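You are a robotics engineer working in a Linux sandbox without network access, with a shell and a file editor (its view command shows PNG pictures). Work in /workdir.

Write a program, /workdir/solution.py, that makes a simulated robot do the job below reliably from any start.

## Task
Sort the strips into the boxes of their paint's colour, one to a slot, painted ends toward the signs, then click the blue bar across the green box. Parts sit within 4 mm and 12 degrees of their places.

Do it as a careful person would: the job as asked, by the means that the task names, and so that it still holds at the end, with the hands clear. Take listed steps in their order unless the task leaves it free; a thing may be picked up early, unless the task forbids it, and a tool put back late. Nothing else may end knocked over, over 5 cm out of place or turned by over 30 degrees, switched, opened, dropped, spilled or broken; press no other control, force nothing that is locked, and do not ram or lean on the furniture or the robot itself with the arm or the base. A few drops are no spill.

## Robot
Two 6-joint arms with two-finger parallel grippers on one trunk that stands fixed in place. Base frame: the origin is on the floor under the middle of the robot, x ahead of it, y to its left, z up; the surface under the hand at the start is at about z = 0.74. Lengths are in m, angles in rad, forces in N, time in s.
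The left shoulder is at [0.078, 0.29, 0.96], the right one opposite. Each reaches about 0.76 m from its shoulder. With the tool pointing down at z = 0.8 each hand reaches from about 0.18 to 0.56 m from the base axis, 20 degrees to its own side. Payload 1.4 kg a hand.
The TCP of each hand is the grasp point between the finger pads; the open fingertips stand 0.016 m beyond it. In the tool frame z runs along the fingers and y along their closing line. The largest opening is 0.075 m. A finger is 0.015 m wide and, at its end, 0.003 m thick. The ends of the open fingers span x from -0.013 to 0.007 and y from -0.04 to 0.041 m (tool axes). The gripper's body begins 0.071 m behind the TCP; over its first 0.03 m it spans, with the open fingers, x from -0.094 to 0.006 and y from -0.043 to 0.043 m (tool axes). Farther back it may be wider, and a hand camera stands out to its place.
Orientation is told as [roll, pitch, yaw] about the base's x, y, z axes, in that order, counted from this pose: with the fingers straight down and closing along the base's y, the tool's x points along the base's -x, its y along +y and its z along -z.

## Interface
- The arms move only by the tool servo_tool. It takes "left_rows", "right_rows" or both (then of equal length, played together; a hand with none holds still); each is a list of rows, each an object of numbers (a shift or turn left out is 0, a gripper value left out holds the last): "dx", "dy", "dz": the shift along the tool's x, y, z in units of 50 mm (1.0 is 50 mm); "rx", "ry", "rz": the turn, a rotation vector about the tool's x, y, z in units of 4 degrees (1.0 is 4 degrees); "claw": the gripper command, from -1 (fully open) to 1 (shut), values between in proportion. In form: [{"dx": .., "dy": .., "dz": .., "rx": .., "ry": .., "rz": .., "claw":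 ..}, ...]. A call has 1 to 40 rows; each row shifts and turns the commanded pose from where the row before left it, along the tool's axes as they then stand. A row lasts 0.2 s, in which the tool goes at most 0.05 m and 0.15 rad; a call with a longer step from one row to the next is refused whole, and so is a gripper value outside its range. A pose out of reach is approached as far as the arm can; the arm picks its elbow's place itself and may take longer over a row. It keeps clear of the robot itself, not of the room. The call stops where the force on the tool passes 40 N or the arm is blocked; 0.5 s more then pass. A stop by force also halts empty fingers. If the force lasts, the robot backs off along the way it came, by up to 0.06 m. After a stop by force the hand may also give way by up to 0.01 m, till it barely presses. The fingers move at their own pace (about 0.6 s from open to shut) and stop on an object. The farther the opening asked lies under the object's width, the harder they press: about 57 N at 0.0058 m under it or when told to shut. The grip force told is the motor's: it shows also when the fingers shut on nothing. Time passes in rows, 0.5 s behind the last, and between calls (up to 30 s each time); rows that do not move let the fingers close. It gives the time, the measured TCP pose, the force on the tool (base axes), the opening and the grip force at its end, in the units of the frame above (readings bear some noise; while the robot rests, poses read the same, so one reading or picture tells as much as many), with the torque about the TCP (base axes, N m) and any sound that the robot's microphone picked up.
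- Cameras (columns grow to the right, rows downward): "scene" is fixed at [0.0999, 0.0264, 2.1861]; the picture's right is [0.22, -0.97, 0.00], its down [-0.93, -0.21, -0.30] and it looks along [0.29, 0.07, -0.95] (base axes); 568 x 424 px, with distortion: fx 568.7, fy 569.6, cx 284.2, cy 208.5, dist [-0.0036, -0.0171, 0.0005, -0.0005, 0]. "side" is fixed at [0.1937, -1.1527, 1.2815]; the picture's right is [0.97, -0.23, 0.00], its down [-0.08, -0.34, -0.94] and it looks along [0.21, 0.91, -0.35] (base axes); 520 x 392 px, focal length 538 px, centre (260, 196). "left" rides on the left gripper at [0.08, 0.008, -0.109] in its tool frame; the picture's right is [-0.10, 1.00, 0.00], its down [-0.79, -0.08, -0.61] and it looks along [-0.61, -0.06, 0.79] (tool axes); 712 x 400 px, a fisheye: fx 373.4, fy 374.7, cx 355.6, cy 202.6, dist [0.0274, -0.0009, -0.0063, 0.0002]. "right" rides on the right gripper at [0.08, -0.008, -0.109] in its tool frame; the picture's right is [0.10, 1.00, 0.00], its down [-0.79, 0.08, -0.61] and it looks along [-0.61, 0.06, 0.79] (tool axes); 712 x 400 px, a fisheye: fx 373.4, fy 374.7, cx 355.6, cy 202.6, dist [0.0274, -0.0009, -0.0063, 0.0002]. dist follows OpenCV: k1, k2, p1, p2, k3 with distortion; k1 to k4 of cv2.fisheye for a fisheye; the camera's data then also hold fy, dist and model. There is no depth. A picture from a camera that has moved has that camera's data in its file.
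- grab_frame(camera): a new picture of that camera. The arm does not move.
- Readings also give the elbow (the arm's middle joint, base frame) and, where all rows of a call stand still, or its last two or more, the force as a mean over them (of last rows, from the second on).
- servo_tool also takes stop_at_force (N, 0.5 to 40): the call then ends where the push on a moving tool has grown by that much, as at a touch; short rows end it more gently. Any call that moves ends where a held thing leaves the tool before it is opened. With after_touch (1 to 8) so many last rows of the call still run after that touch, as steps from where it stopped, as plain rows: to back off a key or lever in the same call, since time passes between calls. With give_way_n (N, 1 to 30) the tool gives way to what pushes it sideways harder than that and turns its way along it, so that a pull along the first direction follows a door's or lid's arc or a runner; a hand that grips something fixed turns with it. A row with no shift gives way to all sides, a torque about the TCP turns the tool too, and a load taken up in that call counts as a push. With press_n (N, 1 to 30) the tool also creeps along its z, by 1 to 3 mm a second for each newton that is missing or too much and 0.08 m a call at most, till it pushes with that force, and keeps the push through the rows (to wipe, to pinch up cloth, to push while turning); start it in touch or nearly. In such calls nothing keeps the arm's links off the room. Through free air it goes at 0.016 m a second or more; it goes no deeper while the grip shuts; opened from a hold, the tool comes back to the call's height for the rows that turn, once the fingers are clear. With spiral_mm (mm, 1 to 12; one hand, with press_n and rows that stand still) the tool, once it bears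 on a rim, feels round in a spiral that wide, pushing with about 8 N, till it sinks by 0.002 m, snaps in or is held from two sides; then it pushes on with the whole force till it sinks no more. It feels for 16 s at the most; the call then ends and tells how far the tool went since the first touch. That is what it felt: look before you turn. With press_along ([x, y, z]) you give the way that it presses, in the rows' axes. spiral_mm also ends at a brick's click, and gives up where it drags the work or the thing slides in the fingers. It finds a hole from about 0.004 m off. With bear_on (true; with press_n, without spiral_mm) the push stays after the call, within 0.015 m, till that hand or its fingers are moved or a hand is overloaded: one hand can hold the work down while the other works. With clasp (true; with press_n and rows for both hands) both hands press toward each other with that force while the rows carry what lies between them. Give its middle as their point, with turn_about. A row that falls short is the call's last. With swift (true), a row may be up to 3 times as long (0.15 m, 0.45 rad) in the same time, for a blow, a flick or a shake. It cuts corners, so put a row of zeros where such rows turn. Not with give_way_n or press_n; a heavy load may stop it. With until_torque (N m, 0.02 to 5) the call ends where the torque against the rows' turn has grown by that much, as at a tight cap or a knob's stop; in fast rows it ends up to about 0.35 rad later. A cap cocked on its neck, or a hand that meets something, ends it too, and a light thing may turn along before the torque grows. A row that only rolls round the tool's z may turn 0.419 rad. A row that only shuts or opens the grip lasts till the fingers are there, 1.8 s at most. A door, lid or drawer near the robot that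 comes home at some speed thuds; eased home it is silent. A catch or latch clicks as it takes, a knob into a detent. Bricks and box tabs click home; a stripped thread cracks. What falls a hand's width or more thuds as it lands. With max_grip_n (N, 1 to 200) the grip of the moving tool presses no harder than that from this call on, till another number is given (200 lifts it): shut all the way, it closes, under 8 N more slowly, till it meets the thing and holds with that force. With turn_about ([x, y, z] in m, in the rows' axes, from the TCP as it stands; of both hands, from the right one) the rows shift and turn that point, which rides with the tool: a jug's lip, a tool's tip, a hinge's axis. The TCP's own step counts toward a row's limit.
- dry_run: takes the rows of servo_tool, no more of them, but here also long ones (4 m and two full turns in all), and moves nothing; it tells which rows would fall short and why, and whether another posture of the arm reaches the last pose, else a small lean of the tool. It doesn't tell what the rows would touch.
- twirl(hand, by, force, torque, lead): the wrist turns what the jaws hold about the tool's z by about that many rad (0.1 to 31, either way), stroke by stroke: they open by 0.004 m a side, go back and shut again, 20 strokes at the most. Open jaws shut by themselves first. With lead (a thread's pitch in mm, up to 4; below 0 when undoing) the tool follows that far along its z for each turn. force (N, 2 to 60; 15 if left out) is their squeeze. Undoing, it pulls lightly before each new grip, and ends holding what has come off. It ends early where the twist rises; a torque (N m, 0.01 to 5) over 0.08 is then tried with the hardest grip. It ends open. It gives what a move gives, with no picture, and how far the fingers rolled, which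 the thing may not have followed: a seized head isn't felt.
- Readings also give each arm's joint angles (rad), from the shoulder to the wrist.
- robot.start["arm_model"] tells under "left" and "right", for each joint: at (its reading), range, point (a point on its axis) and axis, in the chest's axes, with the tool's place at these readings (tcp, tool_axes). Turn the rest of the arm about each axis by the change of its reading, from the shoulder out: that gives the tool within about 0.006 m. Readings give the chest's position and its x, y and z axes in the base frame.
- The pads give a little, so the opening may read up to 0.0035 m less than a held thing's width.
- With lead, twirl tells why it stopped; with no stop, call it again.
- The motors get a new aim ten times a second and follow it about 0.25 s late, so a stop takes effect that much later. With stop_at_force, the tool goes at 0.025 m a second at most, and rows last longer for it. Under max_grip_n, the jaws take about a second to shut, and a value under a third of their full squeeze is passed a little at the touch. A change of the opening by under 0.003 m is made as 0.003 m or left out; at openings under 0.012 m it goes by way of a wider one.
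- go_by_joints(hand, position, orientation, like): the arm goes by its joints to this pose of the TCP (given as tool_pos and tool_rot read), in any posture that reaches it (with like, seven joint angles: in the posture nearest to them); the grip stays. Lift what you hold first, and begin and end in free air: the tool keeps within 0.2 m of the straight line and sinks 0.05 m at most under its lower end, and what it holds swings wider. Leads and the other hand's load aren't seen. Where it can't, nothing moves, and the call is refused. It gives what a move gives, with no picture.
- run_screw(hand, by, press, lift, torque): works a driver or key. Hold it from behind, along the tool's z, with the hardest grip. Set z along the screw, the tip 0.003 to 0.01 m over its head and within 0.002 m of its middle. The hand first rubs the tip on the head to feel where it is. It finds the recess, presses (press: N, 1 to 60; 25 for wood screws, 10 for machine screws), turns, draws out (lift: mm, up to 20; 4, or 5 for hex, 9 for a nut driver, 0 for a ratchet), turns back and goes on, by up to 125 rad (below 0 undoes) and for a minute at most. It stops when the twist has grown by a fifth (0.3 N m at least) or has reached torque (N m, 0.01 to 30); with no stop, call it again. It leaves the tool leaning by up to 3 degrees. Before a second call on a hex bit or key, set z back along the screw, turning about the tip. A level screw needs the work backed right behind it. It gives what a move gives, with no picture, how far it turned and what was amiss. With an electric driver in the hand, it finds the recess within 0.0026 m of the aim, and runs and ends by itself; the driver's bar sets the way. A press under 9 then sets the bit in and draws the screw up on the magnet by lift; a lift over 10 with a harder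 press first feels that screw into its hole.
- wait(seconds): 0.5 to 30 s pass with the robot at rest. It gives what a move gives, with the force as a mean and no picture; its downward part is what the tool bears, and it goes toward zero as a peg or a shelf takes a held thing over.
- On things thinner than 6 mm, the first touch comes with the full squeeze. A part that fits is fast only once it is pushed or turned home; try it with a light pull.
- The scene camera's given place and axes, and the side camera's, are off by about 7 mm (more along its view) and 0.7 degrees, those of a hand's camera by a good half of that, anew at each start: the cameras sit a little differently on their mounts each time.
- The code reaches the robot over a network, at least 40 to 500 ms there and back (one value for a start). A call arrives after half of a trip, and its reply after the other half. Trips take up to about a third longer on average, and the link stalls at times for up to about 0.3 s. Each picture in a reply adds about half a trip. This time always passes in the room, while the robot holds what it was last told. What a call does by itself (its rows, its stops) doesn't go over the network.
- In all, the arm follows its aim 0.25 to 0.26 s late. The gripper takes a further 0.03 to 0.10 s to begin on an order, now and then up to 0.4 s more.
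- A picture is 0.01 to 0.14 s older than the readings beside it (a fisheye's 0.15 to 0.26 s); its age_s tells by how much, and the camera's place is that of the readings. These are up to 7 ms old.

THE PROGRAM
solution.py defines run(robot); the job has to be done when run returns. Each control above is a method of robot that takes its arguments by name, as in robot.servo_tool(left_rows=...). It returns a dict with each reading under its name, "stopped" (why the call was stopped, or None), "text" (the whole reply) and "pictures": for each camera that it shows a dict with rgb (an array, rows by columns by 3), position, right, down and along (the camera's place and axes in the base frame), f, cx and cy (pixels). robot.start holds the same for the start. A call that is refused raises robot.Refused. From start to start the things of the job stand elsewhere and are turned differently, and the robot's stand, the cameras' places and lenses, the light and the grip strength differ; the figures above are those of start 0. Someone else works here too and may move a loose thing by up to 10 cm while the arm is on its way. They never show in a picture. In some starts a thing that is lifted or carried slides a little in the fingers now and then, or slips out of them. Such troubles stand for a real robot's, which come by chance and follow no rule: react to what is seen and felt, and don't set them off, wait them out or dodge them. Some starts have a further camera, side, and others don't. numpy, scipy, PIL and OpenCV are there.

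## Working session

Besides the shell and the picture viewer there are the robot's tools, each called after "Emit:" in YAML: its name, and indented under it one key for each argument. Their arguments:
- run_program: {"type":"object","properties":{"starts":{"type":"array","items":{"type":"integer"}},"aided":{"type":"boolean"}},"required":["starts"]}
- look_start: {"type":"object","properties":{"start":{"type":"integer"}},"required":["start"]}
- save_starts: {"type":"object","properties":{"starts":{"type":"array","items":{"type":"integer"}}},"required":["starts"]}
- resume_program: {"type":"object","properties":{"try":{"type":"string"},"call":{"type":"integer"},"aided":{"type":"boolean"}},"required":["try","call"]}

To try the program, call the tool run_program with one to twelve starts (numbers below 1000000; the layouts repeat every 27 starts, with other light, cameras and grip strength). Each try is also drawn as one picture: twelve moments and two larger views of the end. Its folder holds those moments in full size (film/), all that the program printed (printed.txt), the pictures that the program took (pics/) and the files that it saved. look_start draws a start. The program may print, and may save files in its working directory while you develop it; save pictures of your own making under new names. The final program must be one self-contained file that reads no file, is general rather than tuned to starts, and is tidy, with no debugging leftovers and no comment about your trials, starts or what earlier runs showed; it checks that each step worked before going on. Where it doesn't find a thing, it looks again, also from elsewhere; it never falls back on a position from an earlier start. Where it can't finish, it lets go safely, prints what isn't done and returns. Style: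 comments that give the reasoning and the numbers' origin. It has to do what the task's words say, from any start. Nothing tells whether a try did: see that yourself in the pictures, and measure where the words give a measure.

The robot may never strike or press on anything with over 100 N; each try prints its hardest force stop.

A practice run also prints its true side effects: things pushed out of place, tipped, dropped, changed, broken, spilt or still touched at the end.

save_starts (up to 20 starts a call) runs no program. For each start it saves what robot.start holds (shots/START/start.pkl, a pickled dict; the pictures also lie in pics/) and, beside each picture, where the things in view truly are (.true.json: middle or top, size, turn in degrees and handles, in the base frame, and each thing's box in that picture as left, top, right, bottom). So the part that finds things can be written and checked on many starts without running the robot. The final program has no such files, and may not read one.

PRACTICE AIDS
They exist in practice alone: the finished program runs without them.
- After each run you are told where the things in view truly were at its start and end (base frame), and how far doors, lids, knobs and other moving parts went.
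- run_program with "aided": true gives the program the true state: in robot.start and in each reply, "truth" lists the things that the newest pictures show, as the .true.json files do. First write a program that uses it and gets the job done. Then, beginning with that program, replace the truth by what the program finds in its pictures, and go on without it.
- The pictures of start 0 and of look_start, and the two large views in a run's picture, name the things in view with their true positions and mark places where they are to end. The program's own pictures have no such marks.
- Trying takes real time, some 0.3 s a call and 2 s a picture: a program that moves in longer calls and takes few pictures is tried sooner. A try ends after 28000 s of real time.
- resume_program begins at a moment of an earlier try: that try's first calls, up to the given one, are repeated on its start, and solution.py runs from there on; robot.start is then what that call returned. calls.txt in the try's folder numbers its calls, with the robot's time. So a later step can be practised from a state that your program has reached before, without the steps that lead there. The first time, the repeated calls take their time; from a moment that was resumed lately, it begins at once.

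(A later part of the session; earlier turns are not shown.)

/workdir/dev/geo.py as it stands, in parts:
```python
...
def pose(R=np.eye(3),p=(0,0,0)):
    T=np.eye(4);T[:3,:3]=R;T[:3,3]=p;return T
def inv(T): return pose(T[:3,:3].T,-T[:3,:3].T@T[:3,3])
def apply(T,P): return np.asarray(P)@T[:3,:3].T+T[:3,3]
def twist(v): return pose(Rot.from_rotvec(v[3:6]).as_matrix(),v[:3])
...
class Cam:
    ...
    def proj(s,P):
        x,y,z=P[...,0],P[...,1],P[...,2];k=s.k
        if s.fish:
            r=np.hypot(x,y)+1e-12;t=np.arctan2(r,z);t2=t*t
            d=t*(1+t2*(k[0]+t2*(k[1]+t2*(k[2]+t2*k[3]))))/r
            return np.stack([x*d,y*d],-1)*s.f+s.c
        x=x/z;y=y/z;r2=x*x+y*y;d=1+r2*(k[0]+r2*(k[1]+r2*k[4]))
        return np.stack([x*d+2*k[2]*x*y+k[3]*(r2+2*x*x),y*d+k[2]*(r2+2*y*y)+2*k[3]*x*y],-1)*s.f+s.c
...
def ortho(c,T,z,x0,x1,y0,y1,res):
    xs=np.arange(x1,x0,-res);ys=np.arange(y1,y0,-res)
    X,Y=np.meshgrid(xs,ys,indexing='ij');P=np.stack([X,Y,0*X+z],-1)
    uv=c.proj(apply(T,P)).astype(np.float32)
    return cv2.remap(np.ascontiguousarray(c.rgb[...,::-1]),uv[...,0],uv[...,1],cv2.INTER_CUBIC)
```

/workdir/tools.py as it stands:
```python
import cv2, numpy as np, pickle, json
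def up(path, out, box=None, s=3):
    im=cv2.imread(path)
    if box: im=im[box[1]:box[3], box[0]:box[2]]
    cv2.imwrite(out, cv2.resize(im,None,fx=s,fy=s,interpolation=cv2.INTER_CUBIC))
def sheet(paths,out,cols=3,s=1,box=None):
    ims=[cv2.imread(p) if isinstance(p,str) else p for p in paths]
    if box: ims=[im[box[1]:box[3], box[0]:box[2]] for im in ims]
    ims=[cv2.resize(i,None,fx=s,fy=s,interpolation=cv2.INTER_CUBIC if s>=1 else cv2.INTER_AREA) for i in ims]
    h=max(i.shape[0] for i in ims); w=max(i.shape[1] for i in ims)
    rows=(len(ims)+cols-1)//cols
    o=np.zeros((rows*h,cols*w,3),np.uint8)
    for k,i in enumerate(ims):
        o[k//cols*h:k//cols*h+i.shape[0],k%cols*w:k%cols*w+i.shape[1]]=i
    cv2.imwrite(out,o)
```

View /workdir/v/a.png

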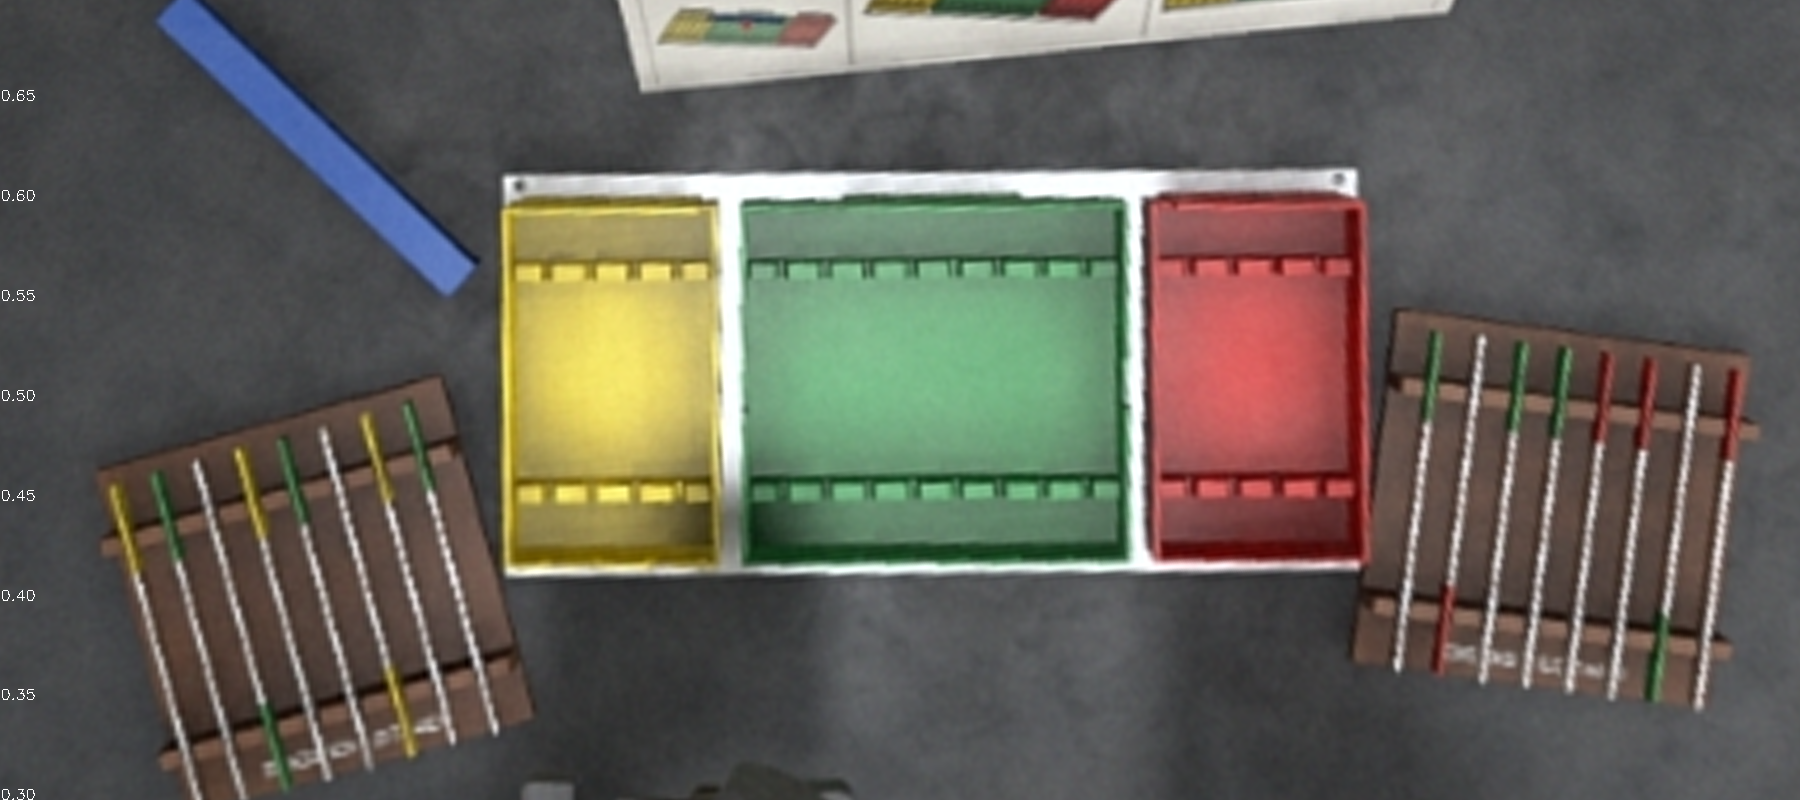

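View /workdir/v/b.png

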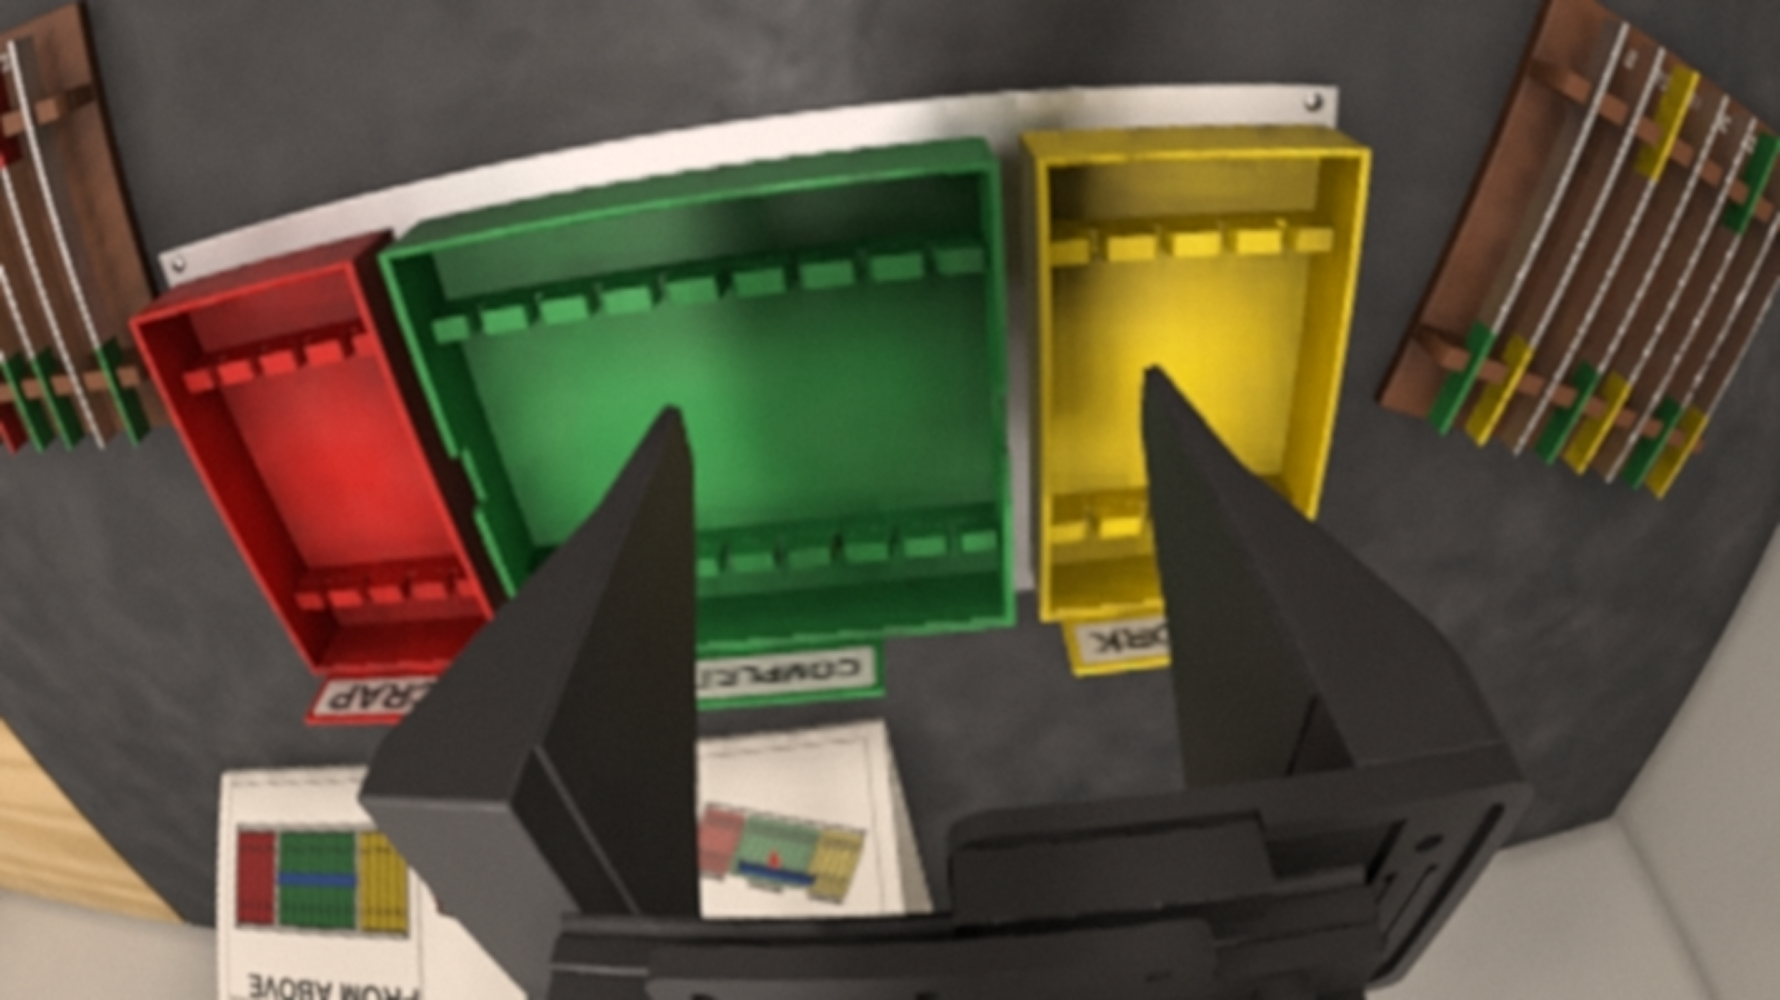

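```bash
cd /workdir; python3 -c "
from tools import *
sheet([f'shots/{i}/pics/000_left.png' for i in (2,4,5,6,8,10,11,13,15,16,17,20,22,24,26)],'v/a.png',3,0.85)
sheet([f'shots/{i}/pics/000_right.png' for i in (1,3,4,6,7,10,11,12,14,16,17,18,19,21,25)],'v/b.png',3,0.85)
"
```

```text
(no output)
```

View /workdir/v/a.png

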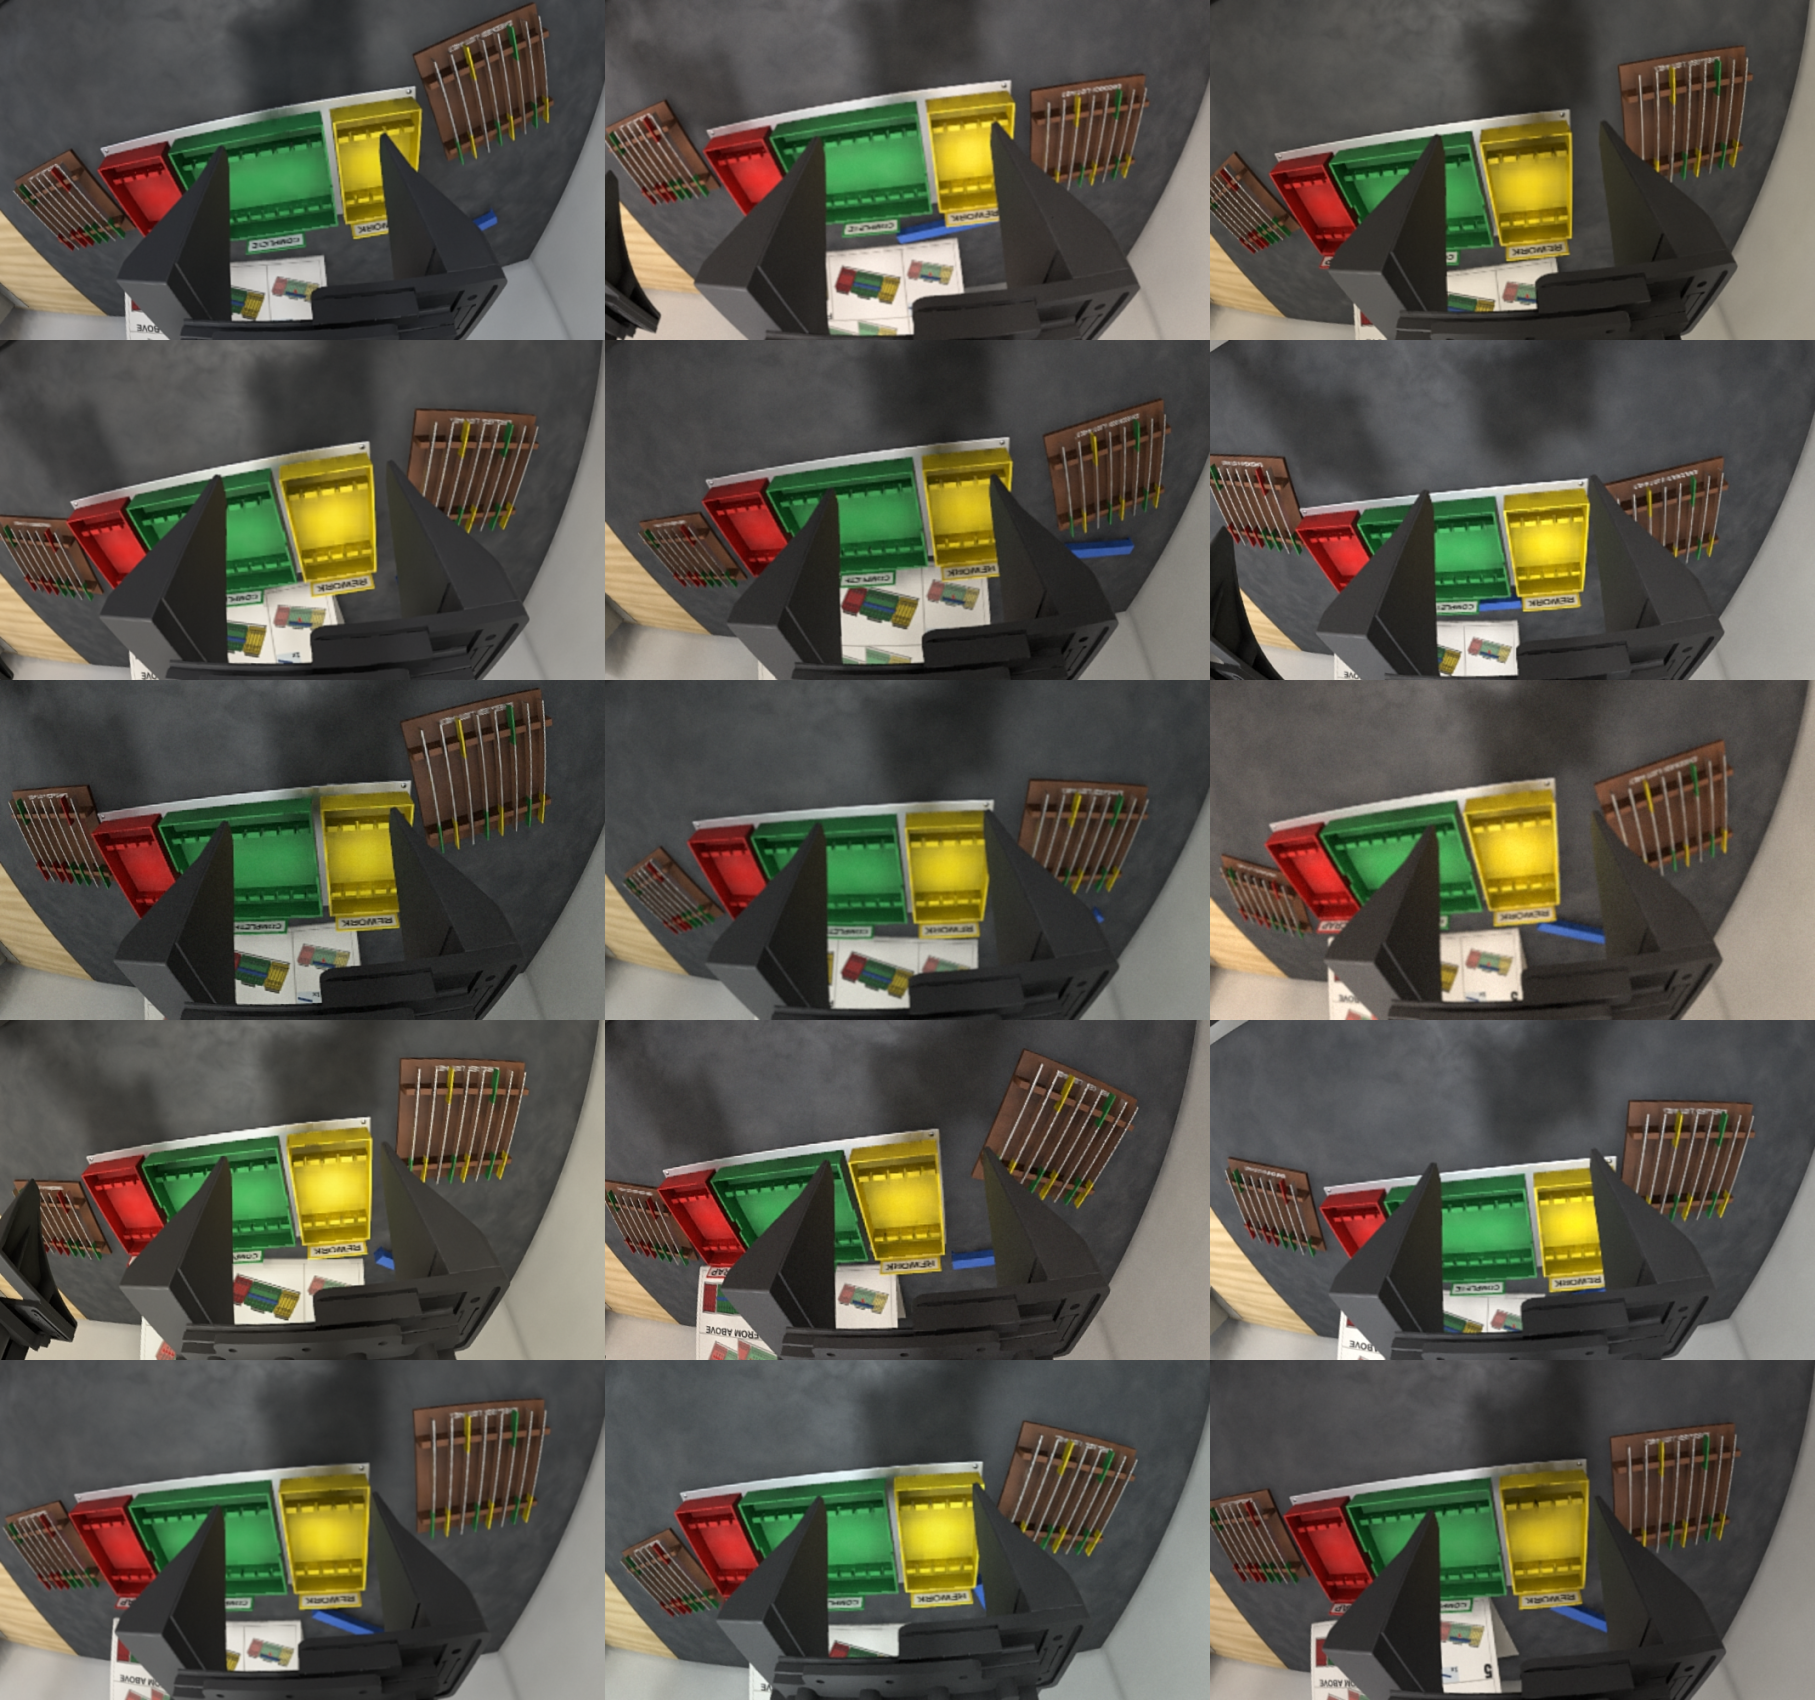

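View /workdir/v/b.png

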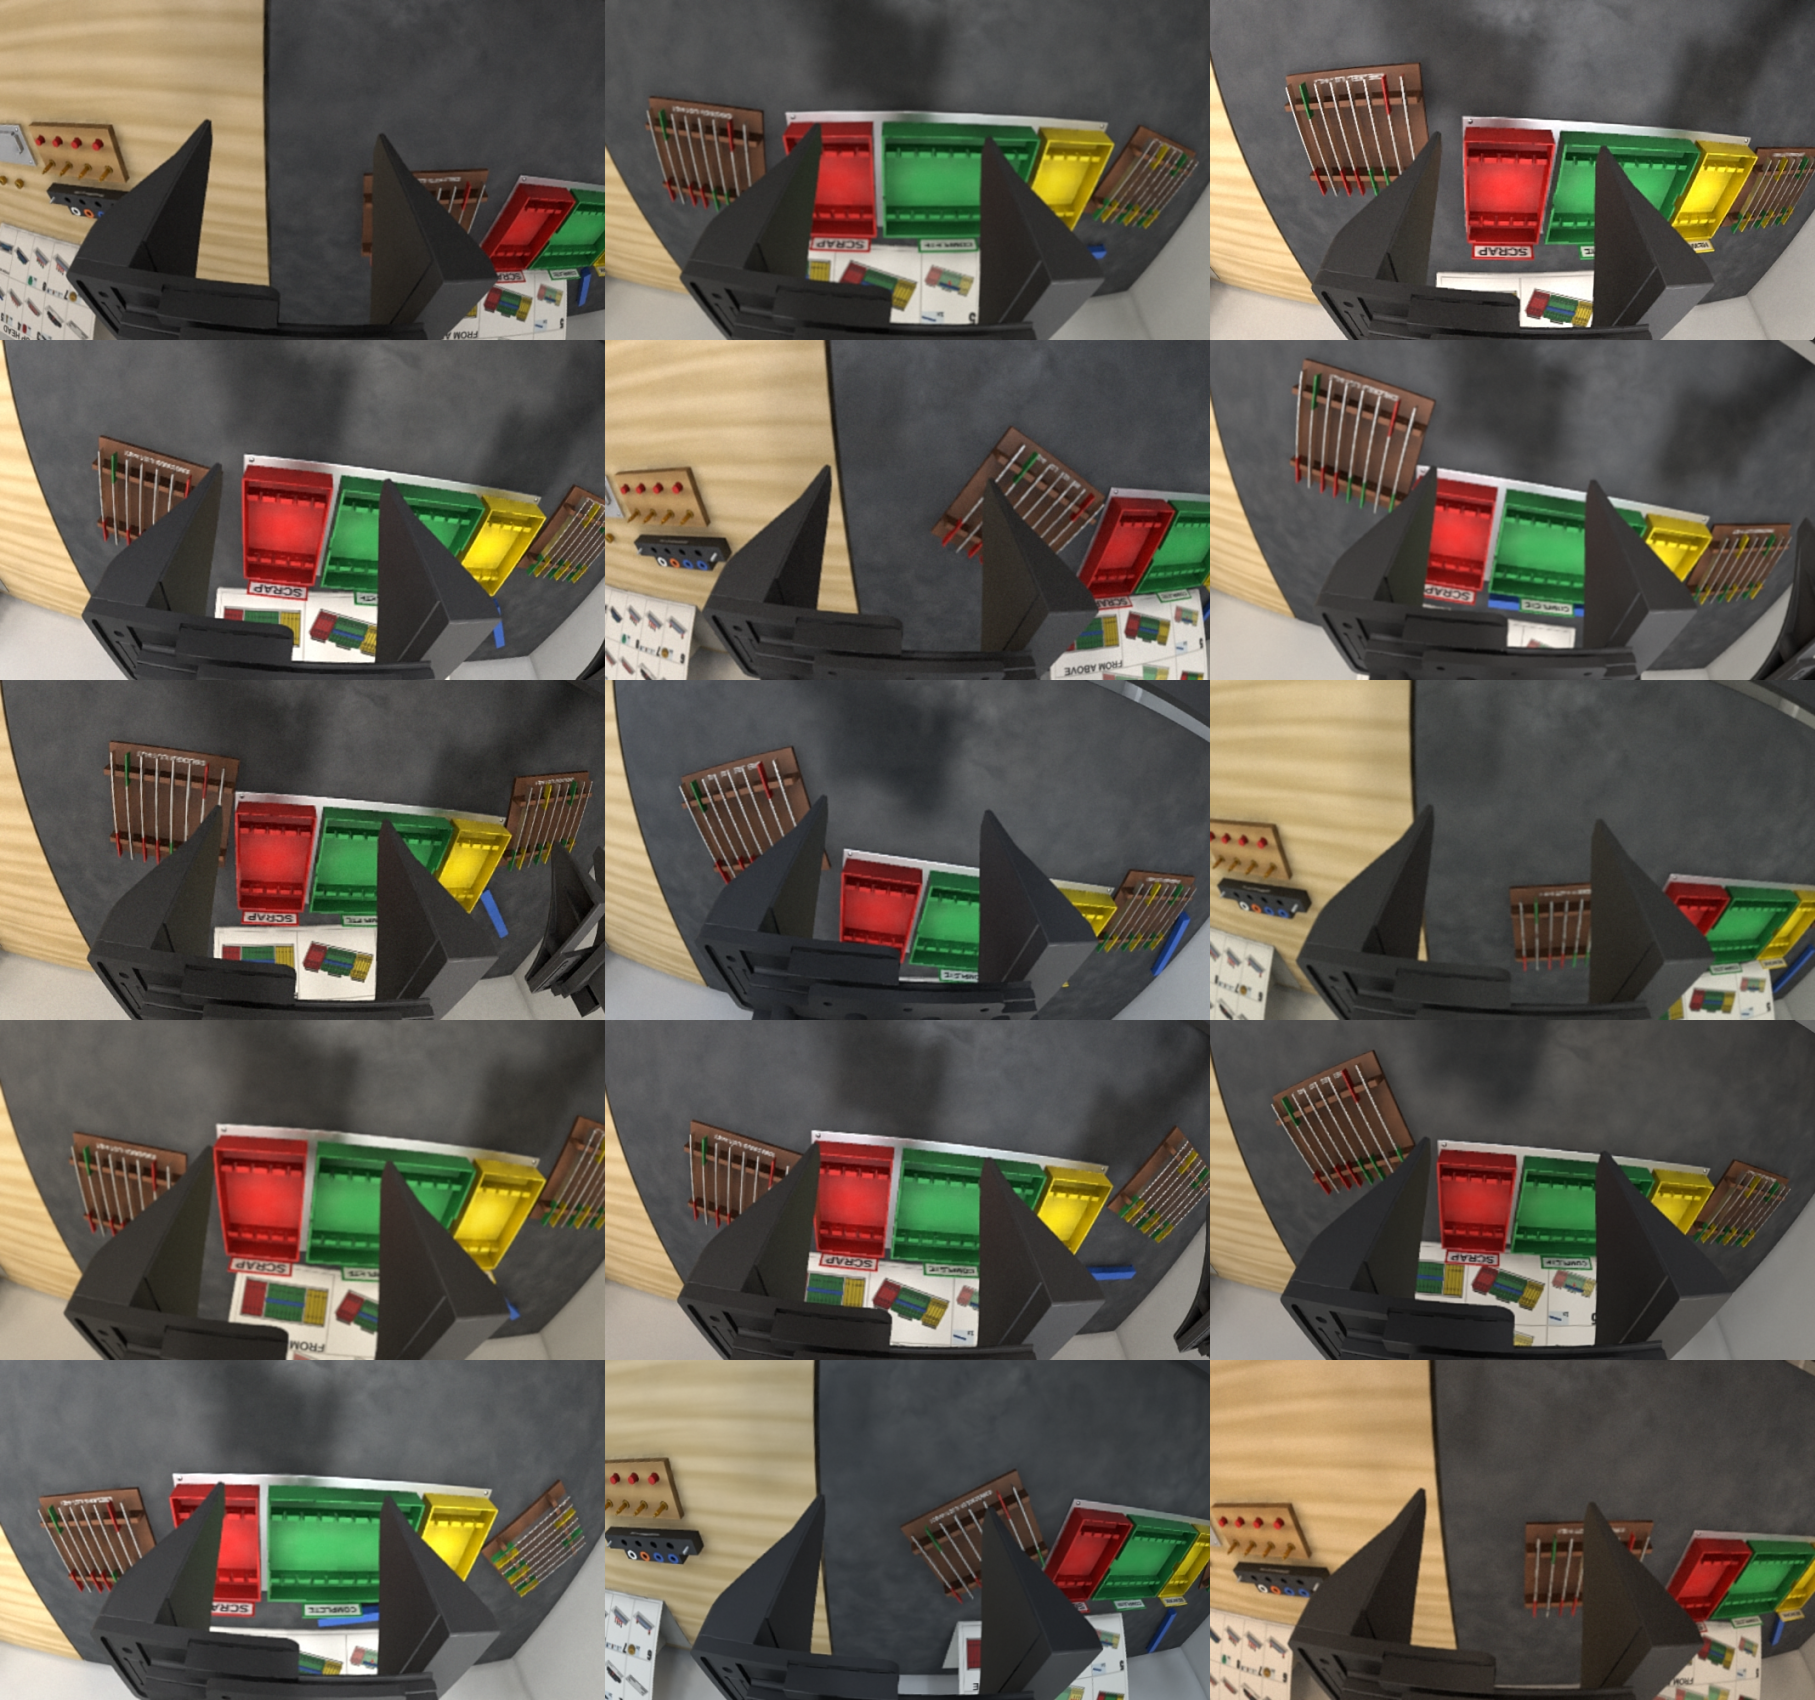

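```bash
cd /workdir; cat > dev/trk.py <<'E'
from geo import *
class Model:
    def __init__(s,counts=None):
        s.rows=[];s.solids=[];s.counts=[];s.fixed=counts;s.tags=[]
    def line(s,a,b,inward=(0,0,0),w=1.,step=0.004,tag='',trim=0.0008):
        a,b=np.array(a,float),np.array(b,float);L=np.linalg.norm(b-a);d=(b-a)/L
        n=s.fixed[len(s.counts)] if s.fixed else max(1,int(round(L/step)));s.counts.append(n)
        t=trim+(np.arange(n)+.5)/n*(L-2*trim)
        s.rows.append(np.c_[a+t[:,None]*d,np.tile(np.r_[d,inward,w],(n,1))]);s.tags+=[tag]*n
    def top(s,x0,x1,y0,y1,z,w=1.,step=0.004,tag='',sign=1,sides='xXyY'):
        if 'x' in sides:s.line((x0,y0,z),(x0,y1,z),(sign,0,0),w,step,tag)
        if 'X' in sides:s.line((x1,y0,z),(x1,y1,z),(-sign,0,0),w,step,tag)
        if 'y' in sides:s.line((x0,y0,z),(x1,y0,z),(0,sign,0),w,step,tag)
        if 'Y' in sides:s.line((x0,y1,z),(x1,y1,z),(0,-sign,0),w,step,tag)
    def block(s,x0,x1,y0,y1,z0,z1): s.solids.append([[x0,y0,z0],[x1,y1,z1]])
    def done(s):
        r=np.vstack(s.rows);s.P,s.D,s.S,s.W=r[:,:3],r[:,3:6],r[:,6:9],r[:,9];s.solids=np.array(s.solids).reshape(-1,2,3);s.tags=np.array(s.tags);return s
def hidden(P,eye,solids,shrink=0.0003):
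    if not len(solids):return np.zeros(len(P),bool)
    d=eye-P;d=np.where(abs(d)<1e-9,1e-9,d)[:,None]
    a=(solids[None,:,0]+shrink-P[:,None])/d;b=(solids[None,:,1]-shrink-P[:,None])/d
    t0=np.minimum(a,b).max(2);t1=np.maximum(a,b).min(2)
    return ((t0<t1)&(t1>0)&(t0<1)).any(1)
def samp(img,uv):
    uv=uv.astype(np.float32);sh=uv.shape[:-1]
    u=uv.reshape(sh[0],-1,2)
    return cv2.remap(img,u[...,0],u[...,1],cv2.INTER_LINEAR,borderMode=cv2.BORDER_REPLICATE).reshape(sh+img.shape[2:])
def visible(c,m,T,mask=None):
    Pc=apply(T,m.P);uv=c.proj(Pc);H,W=c.rgb.shape[:2]
    ok=(Pc[:,2]>0.02)&(uv[:,0]>3)&(uv[:,0]<W-4)&(uv[:,1]>3)&(uv[:,1]<H-4)
    i=np.nonzero(ok)[0]
    if mask is not None:i=i[~mask[uv[i,1].astype(int),uv[i,0].astype(int)]]
    i=i[~hidden(m.P[i],inv(T)[:3,3],m.solids)]
    return i
def normals(c,m,T,i):
    uv=c.proj(apply(T,m.P[i]));t=c.proj(apply(T,m.P[i]+1e-4*m.D[i]))-uv;t/=np.linalg.norm(t,axis=1,keepdims=True)+1e-12
    n=np.c_[-t[:,1],t[:,0]]
    sg=np.sign(((c.proj(apply(T,m.P[i]+1e-4*m.S[i]))-uv)*n).sum(1))*(abs(m.S[i]).sum(1)>0)
    return uv,t,n,sg
def profiles(c,uv,t,n,sg,R):
    if not hasattr(c,'img'):c.img=cv2.GaussianBlur(c.rgb.astype(np.float32),(0,0),0.7)
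    s=np.arange(-R-1,R+1.01,0.5)
    v=sum(samp(c.img,uv[:,None]+s[None,:,None]*n[:,None]+k*t[:,None]) for k in(-1.2,0,1.2))/3
    g=(v[:,4:]-v[:,:-4])/2;V=v.max(2)
    e=np.linalg.norm(g,axis=2)/(V[:,2:-2]+30)
    dv=(V[:,4:]-V[:,:-4])*sg[:,None]
    e=np.where(dv<0,0.25*e,e)
    return s[2:-2],e
def measure(c,m,T,R,mask=None,i=None):
    if i is None:i=visible(c,m,T,mask)
    uv,t,n,sg=normals(c,m,T,i)
    s,e=profiles(c,uv,t,n,sg,R)
    pk=np.zeros_like(e);pk[:,1:-1]=np.where((e[:,1:-1]>=e[:,:-2])&(e[:,1:-1]>e[:,2:]),e[:,1:-1],0)
    k=np.argmax(np.sqrt(pk)*np.exp(-.5*(s/(0.7*R))**2),1).clip(1,len(s)-2);a=np.arange(len(i))
    l,mid,r=e[a,k-1],e[a,k],e[a,k+1]
    off=s[k]+0.25*np.clip((l-r)/np.minimum(l-2*mid+r,-1e-9),-1,1)
    w=m.W[i]*np.clip((pk[a,k]-0.015)/0.05,0,1)
    return i,uv+off[:,None]*n,n,w,off
def refine(c,m,T,Rs=(8,5,3,2,2),mask=None,prior=None):
    for R in Rs:
        i,q,n,w,off=measure(c,m,T,R,mask)
        for it in range(4):
            Pc=apply(T,m.P[i]);uv=c.proj(Pc);r=((uv-q)*n).sum(1)
            G=np.stack([((c.proj(Pc+1e-5*e)-uv)*n).sum(1)/1e-5 for e in np.eye(3)],1)
            J=np.c_[G,np.cross(Pc,G)]
            ww=w/(1+(r/(0.25*R))**2)
            H=(J*ww[:,None]).T@J+np.diag([1e3]*3+[1e2]*3)
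            T=twist(-np.linalg.solve(H,(J*ww[:,None]).T@r))@T
    return T,(w*(abs(r)<1)).sum()/m.W[i].sum(),len(i)
def search(c,m,T,R=50,mask=None):
    """turn the camera about its x and y so that the edges agree best"""
    g=cv2.GaussianBlur(c.rgb.astype(np.float32),(0,0),1.5)
    gx=cv2.Sobel(g,-1,1,0)/8;gy=cv2.Sobel(g,-1,0,1)/8;V=g.max(2)+30
    E=np.stack([np.minimum(np.linalg.norm(gx*np.cos(a)+gy*np.sin(a),axis=2)/V,0.06) for a in np.arange(8)*np.pi/8])
    E=E-0.7*E.mean(0)
    i=visible(c,m,T,mask)[::3];uv,t,n,sg=normals(c,m,T,i)
    b=np.round(np.arctan2(n[:,1],n[:,0])/(np.pi/8)).astype(int)%8
    Pc=apply(T,m.P[i]);a=np.arange(-R,R+1,2.5)/c.f[0];best=[]
    H,W=V.shape
    ax,ay=[x.ravel() for x in np.meshgrid(a,a)]
    for rz in(-0.06,-0.03,0,0.03,0.06):
        Rm=Rot.from_rotvec(np.c_[ax,ay,0*ax+rz]).as_matrix()
        q=c.proj(np.einsum('kij,nj->kni',Rm,Pc)).round().astype(int)
        sc=(E[b,q[...,1].clip(0,H-1),q[...,0].clip(0,W-1)]*m.W[i]).sum(1)
        k=sc.argmax();best.append((sc[k],pose(Rm[k])@T))
    return [b[1] for b in sorted(best,key=lambda b:-b[0])]
def draw(c,m,T,mask=None,s=2.5,im=None,col=(255,0,255)):
    if im is None:im=cv2.resize(np.ascontiguousarray(c.rgb[...,::-1]),None,fx=s,fy=s,interpolation=cv2.INTER_CUBIC)
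    i=visible(c,m,T,mask)
    for u in (c.proj(apply(T,m.P[i]))+.5)*s-.5: cv2.circle(im,(int(u[0]*16),int(u[1]*16)),20,col,-1,cv2.LINE_AA,4)
    return im
BOX=dict(a=.091,ai=.0885,wo=.009,wi=.0065,yc=.162,h=.035,f=.004,pz=.002,cx=.055,ct=.004,tz=.028,m=.0033,nw=.0115,nb=.0105,nz=.029,px=.105,py=.215,p=.022,sw=.043,sz=.06,sx=.091,hg=.035,ycr=.162)
def boxes(q,counts=None):
    m=Model(counts);q=type('q',(),q);p=q.p
    for yc,n in((q.yc,4),(0,8),(-q.ycr,4)):
        o=n*p/2+q.wo;w=n*p/2+q.wi;h=q.hg if n==8 else q.h
        m.top(-q.a,q.a,yc-o,yc+o,h,sides='xX',tag='ro');m.top(-q.ai,q.ai,yc-w,yc+w,h,sign=-1,sides='xX',tag='ri')
        for x0,x1,z in(((-q.ai,-q.nw,h),(-q.nb,q.nb,q.nz),(q.nw,q.ai,h)) if n==8 else((-q.ai,q.ai,h),)):
            m.top(x0,x1,yc-o,yc+o,z,sides='yY',tag='ro');m.top(x0,x1,yc-w,yc+w,z,sign=-1,sides='yY',tag='ri')
            m.block(x0,x1,yc-o,yc-w,0,z);m.block(x0,x1,yc+w,yc+o,0,z)
        m.block(-q.a,-q.ai,yc-o,yc+o,0,h);m.block(q.ai,q.a,yc-o,yc+o,0,h);m.block(-q.a,q.a,yc-o,yc+o,0,q.f)
        m.top(-q.a,q.a,yc-o,yc+o,q.pz,sign=0,w=.5,tag='foot')
        m.top(-q.ai,q.ai,yc-w,yc+w,q.f,w=.3,tag='floor')
        ys=yc+(np.arange(n)-(n-1)/2)*p
        for x in(-q.cx,q.cx):
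            m.line((x-q.ct,yc-w,q.f),(x-q.ct,yc+w,q.f),(-1,0,0),.3,tag='floor');m.line((x+q.ct,yc-w,q.f),(x+q.ct,yc+w,q.f),(1,0,0),.3,tag='floor')
            m.block(x-q.ct,x+q.ct,yc-w,yc+w,0,q.tz-.004)
            for y0,y1 in zip(np.r_[yc-w,ys+q.m],np.r_[ys-q.m,yc+w]):
                m.top(x-q.ct,x+q.ct,y0,y1,q.tz,sides='xX',tag='tooth');m.top(x-q.ct,x+q.ct,y0,y1,q.tz,sides='yY',step=.003,tag='mouth')
        m.line((q.sx,yc-q.sw,q.sz),(q.sx,yc+q.sw,q.sz),w=.3,tag='sign')
        for y in(yc-q.sw,yc+q.sw):m.line((q.sx,y,h),(q.sx,y,q.sz),w=.3,tag='sign')
        m.block(q.sx,q.sx+.002,yc-q.sw,yc+q.sw,h,q.sz)
    m.top(-q.px,q.px,-q.py,q.py,q.pz,w=.5,tag='plate')
    return m.done()
E
cat > dev/t1.py <<'E'
from trk import *
import sys;sys.path.insert(0,'.');from tools import sheet
L=pickle.load(open('runs/004_start0/log.pkl','rb'))
c=Cam(L[25]['pic'])
cv2.imwrite('v/a.png',ortho(c,inv(c.T),0.775,0.3,0.7,-0.3,0.3,0.0005))
E
python3 dev/t1.py
```

```text
(no output)
```

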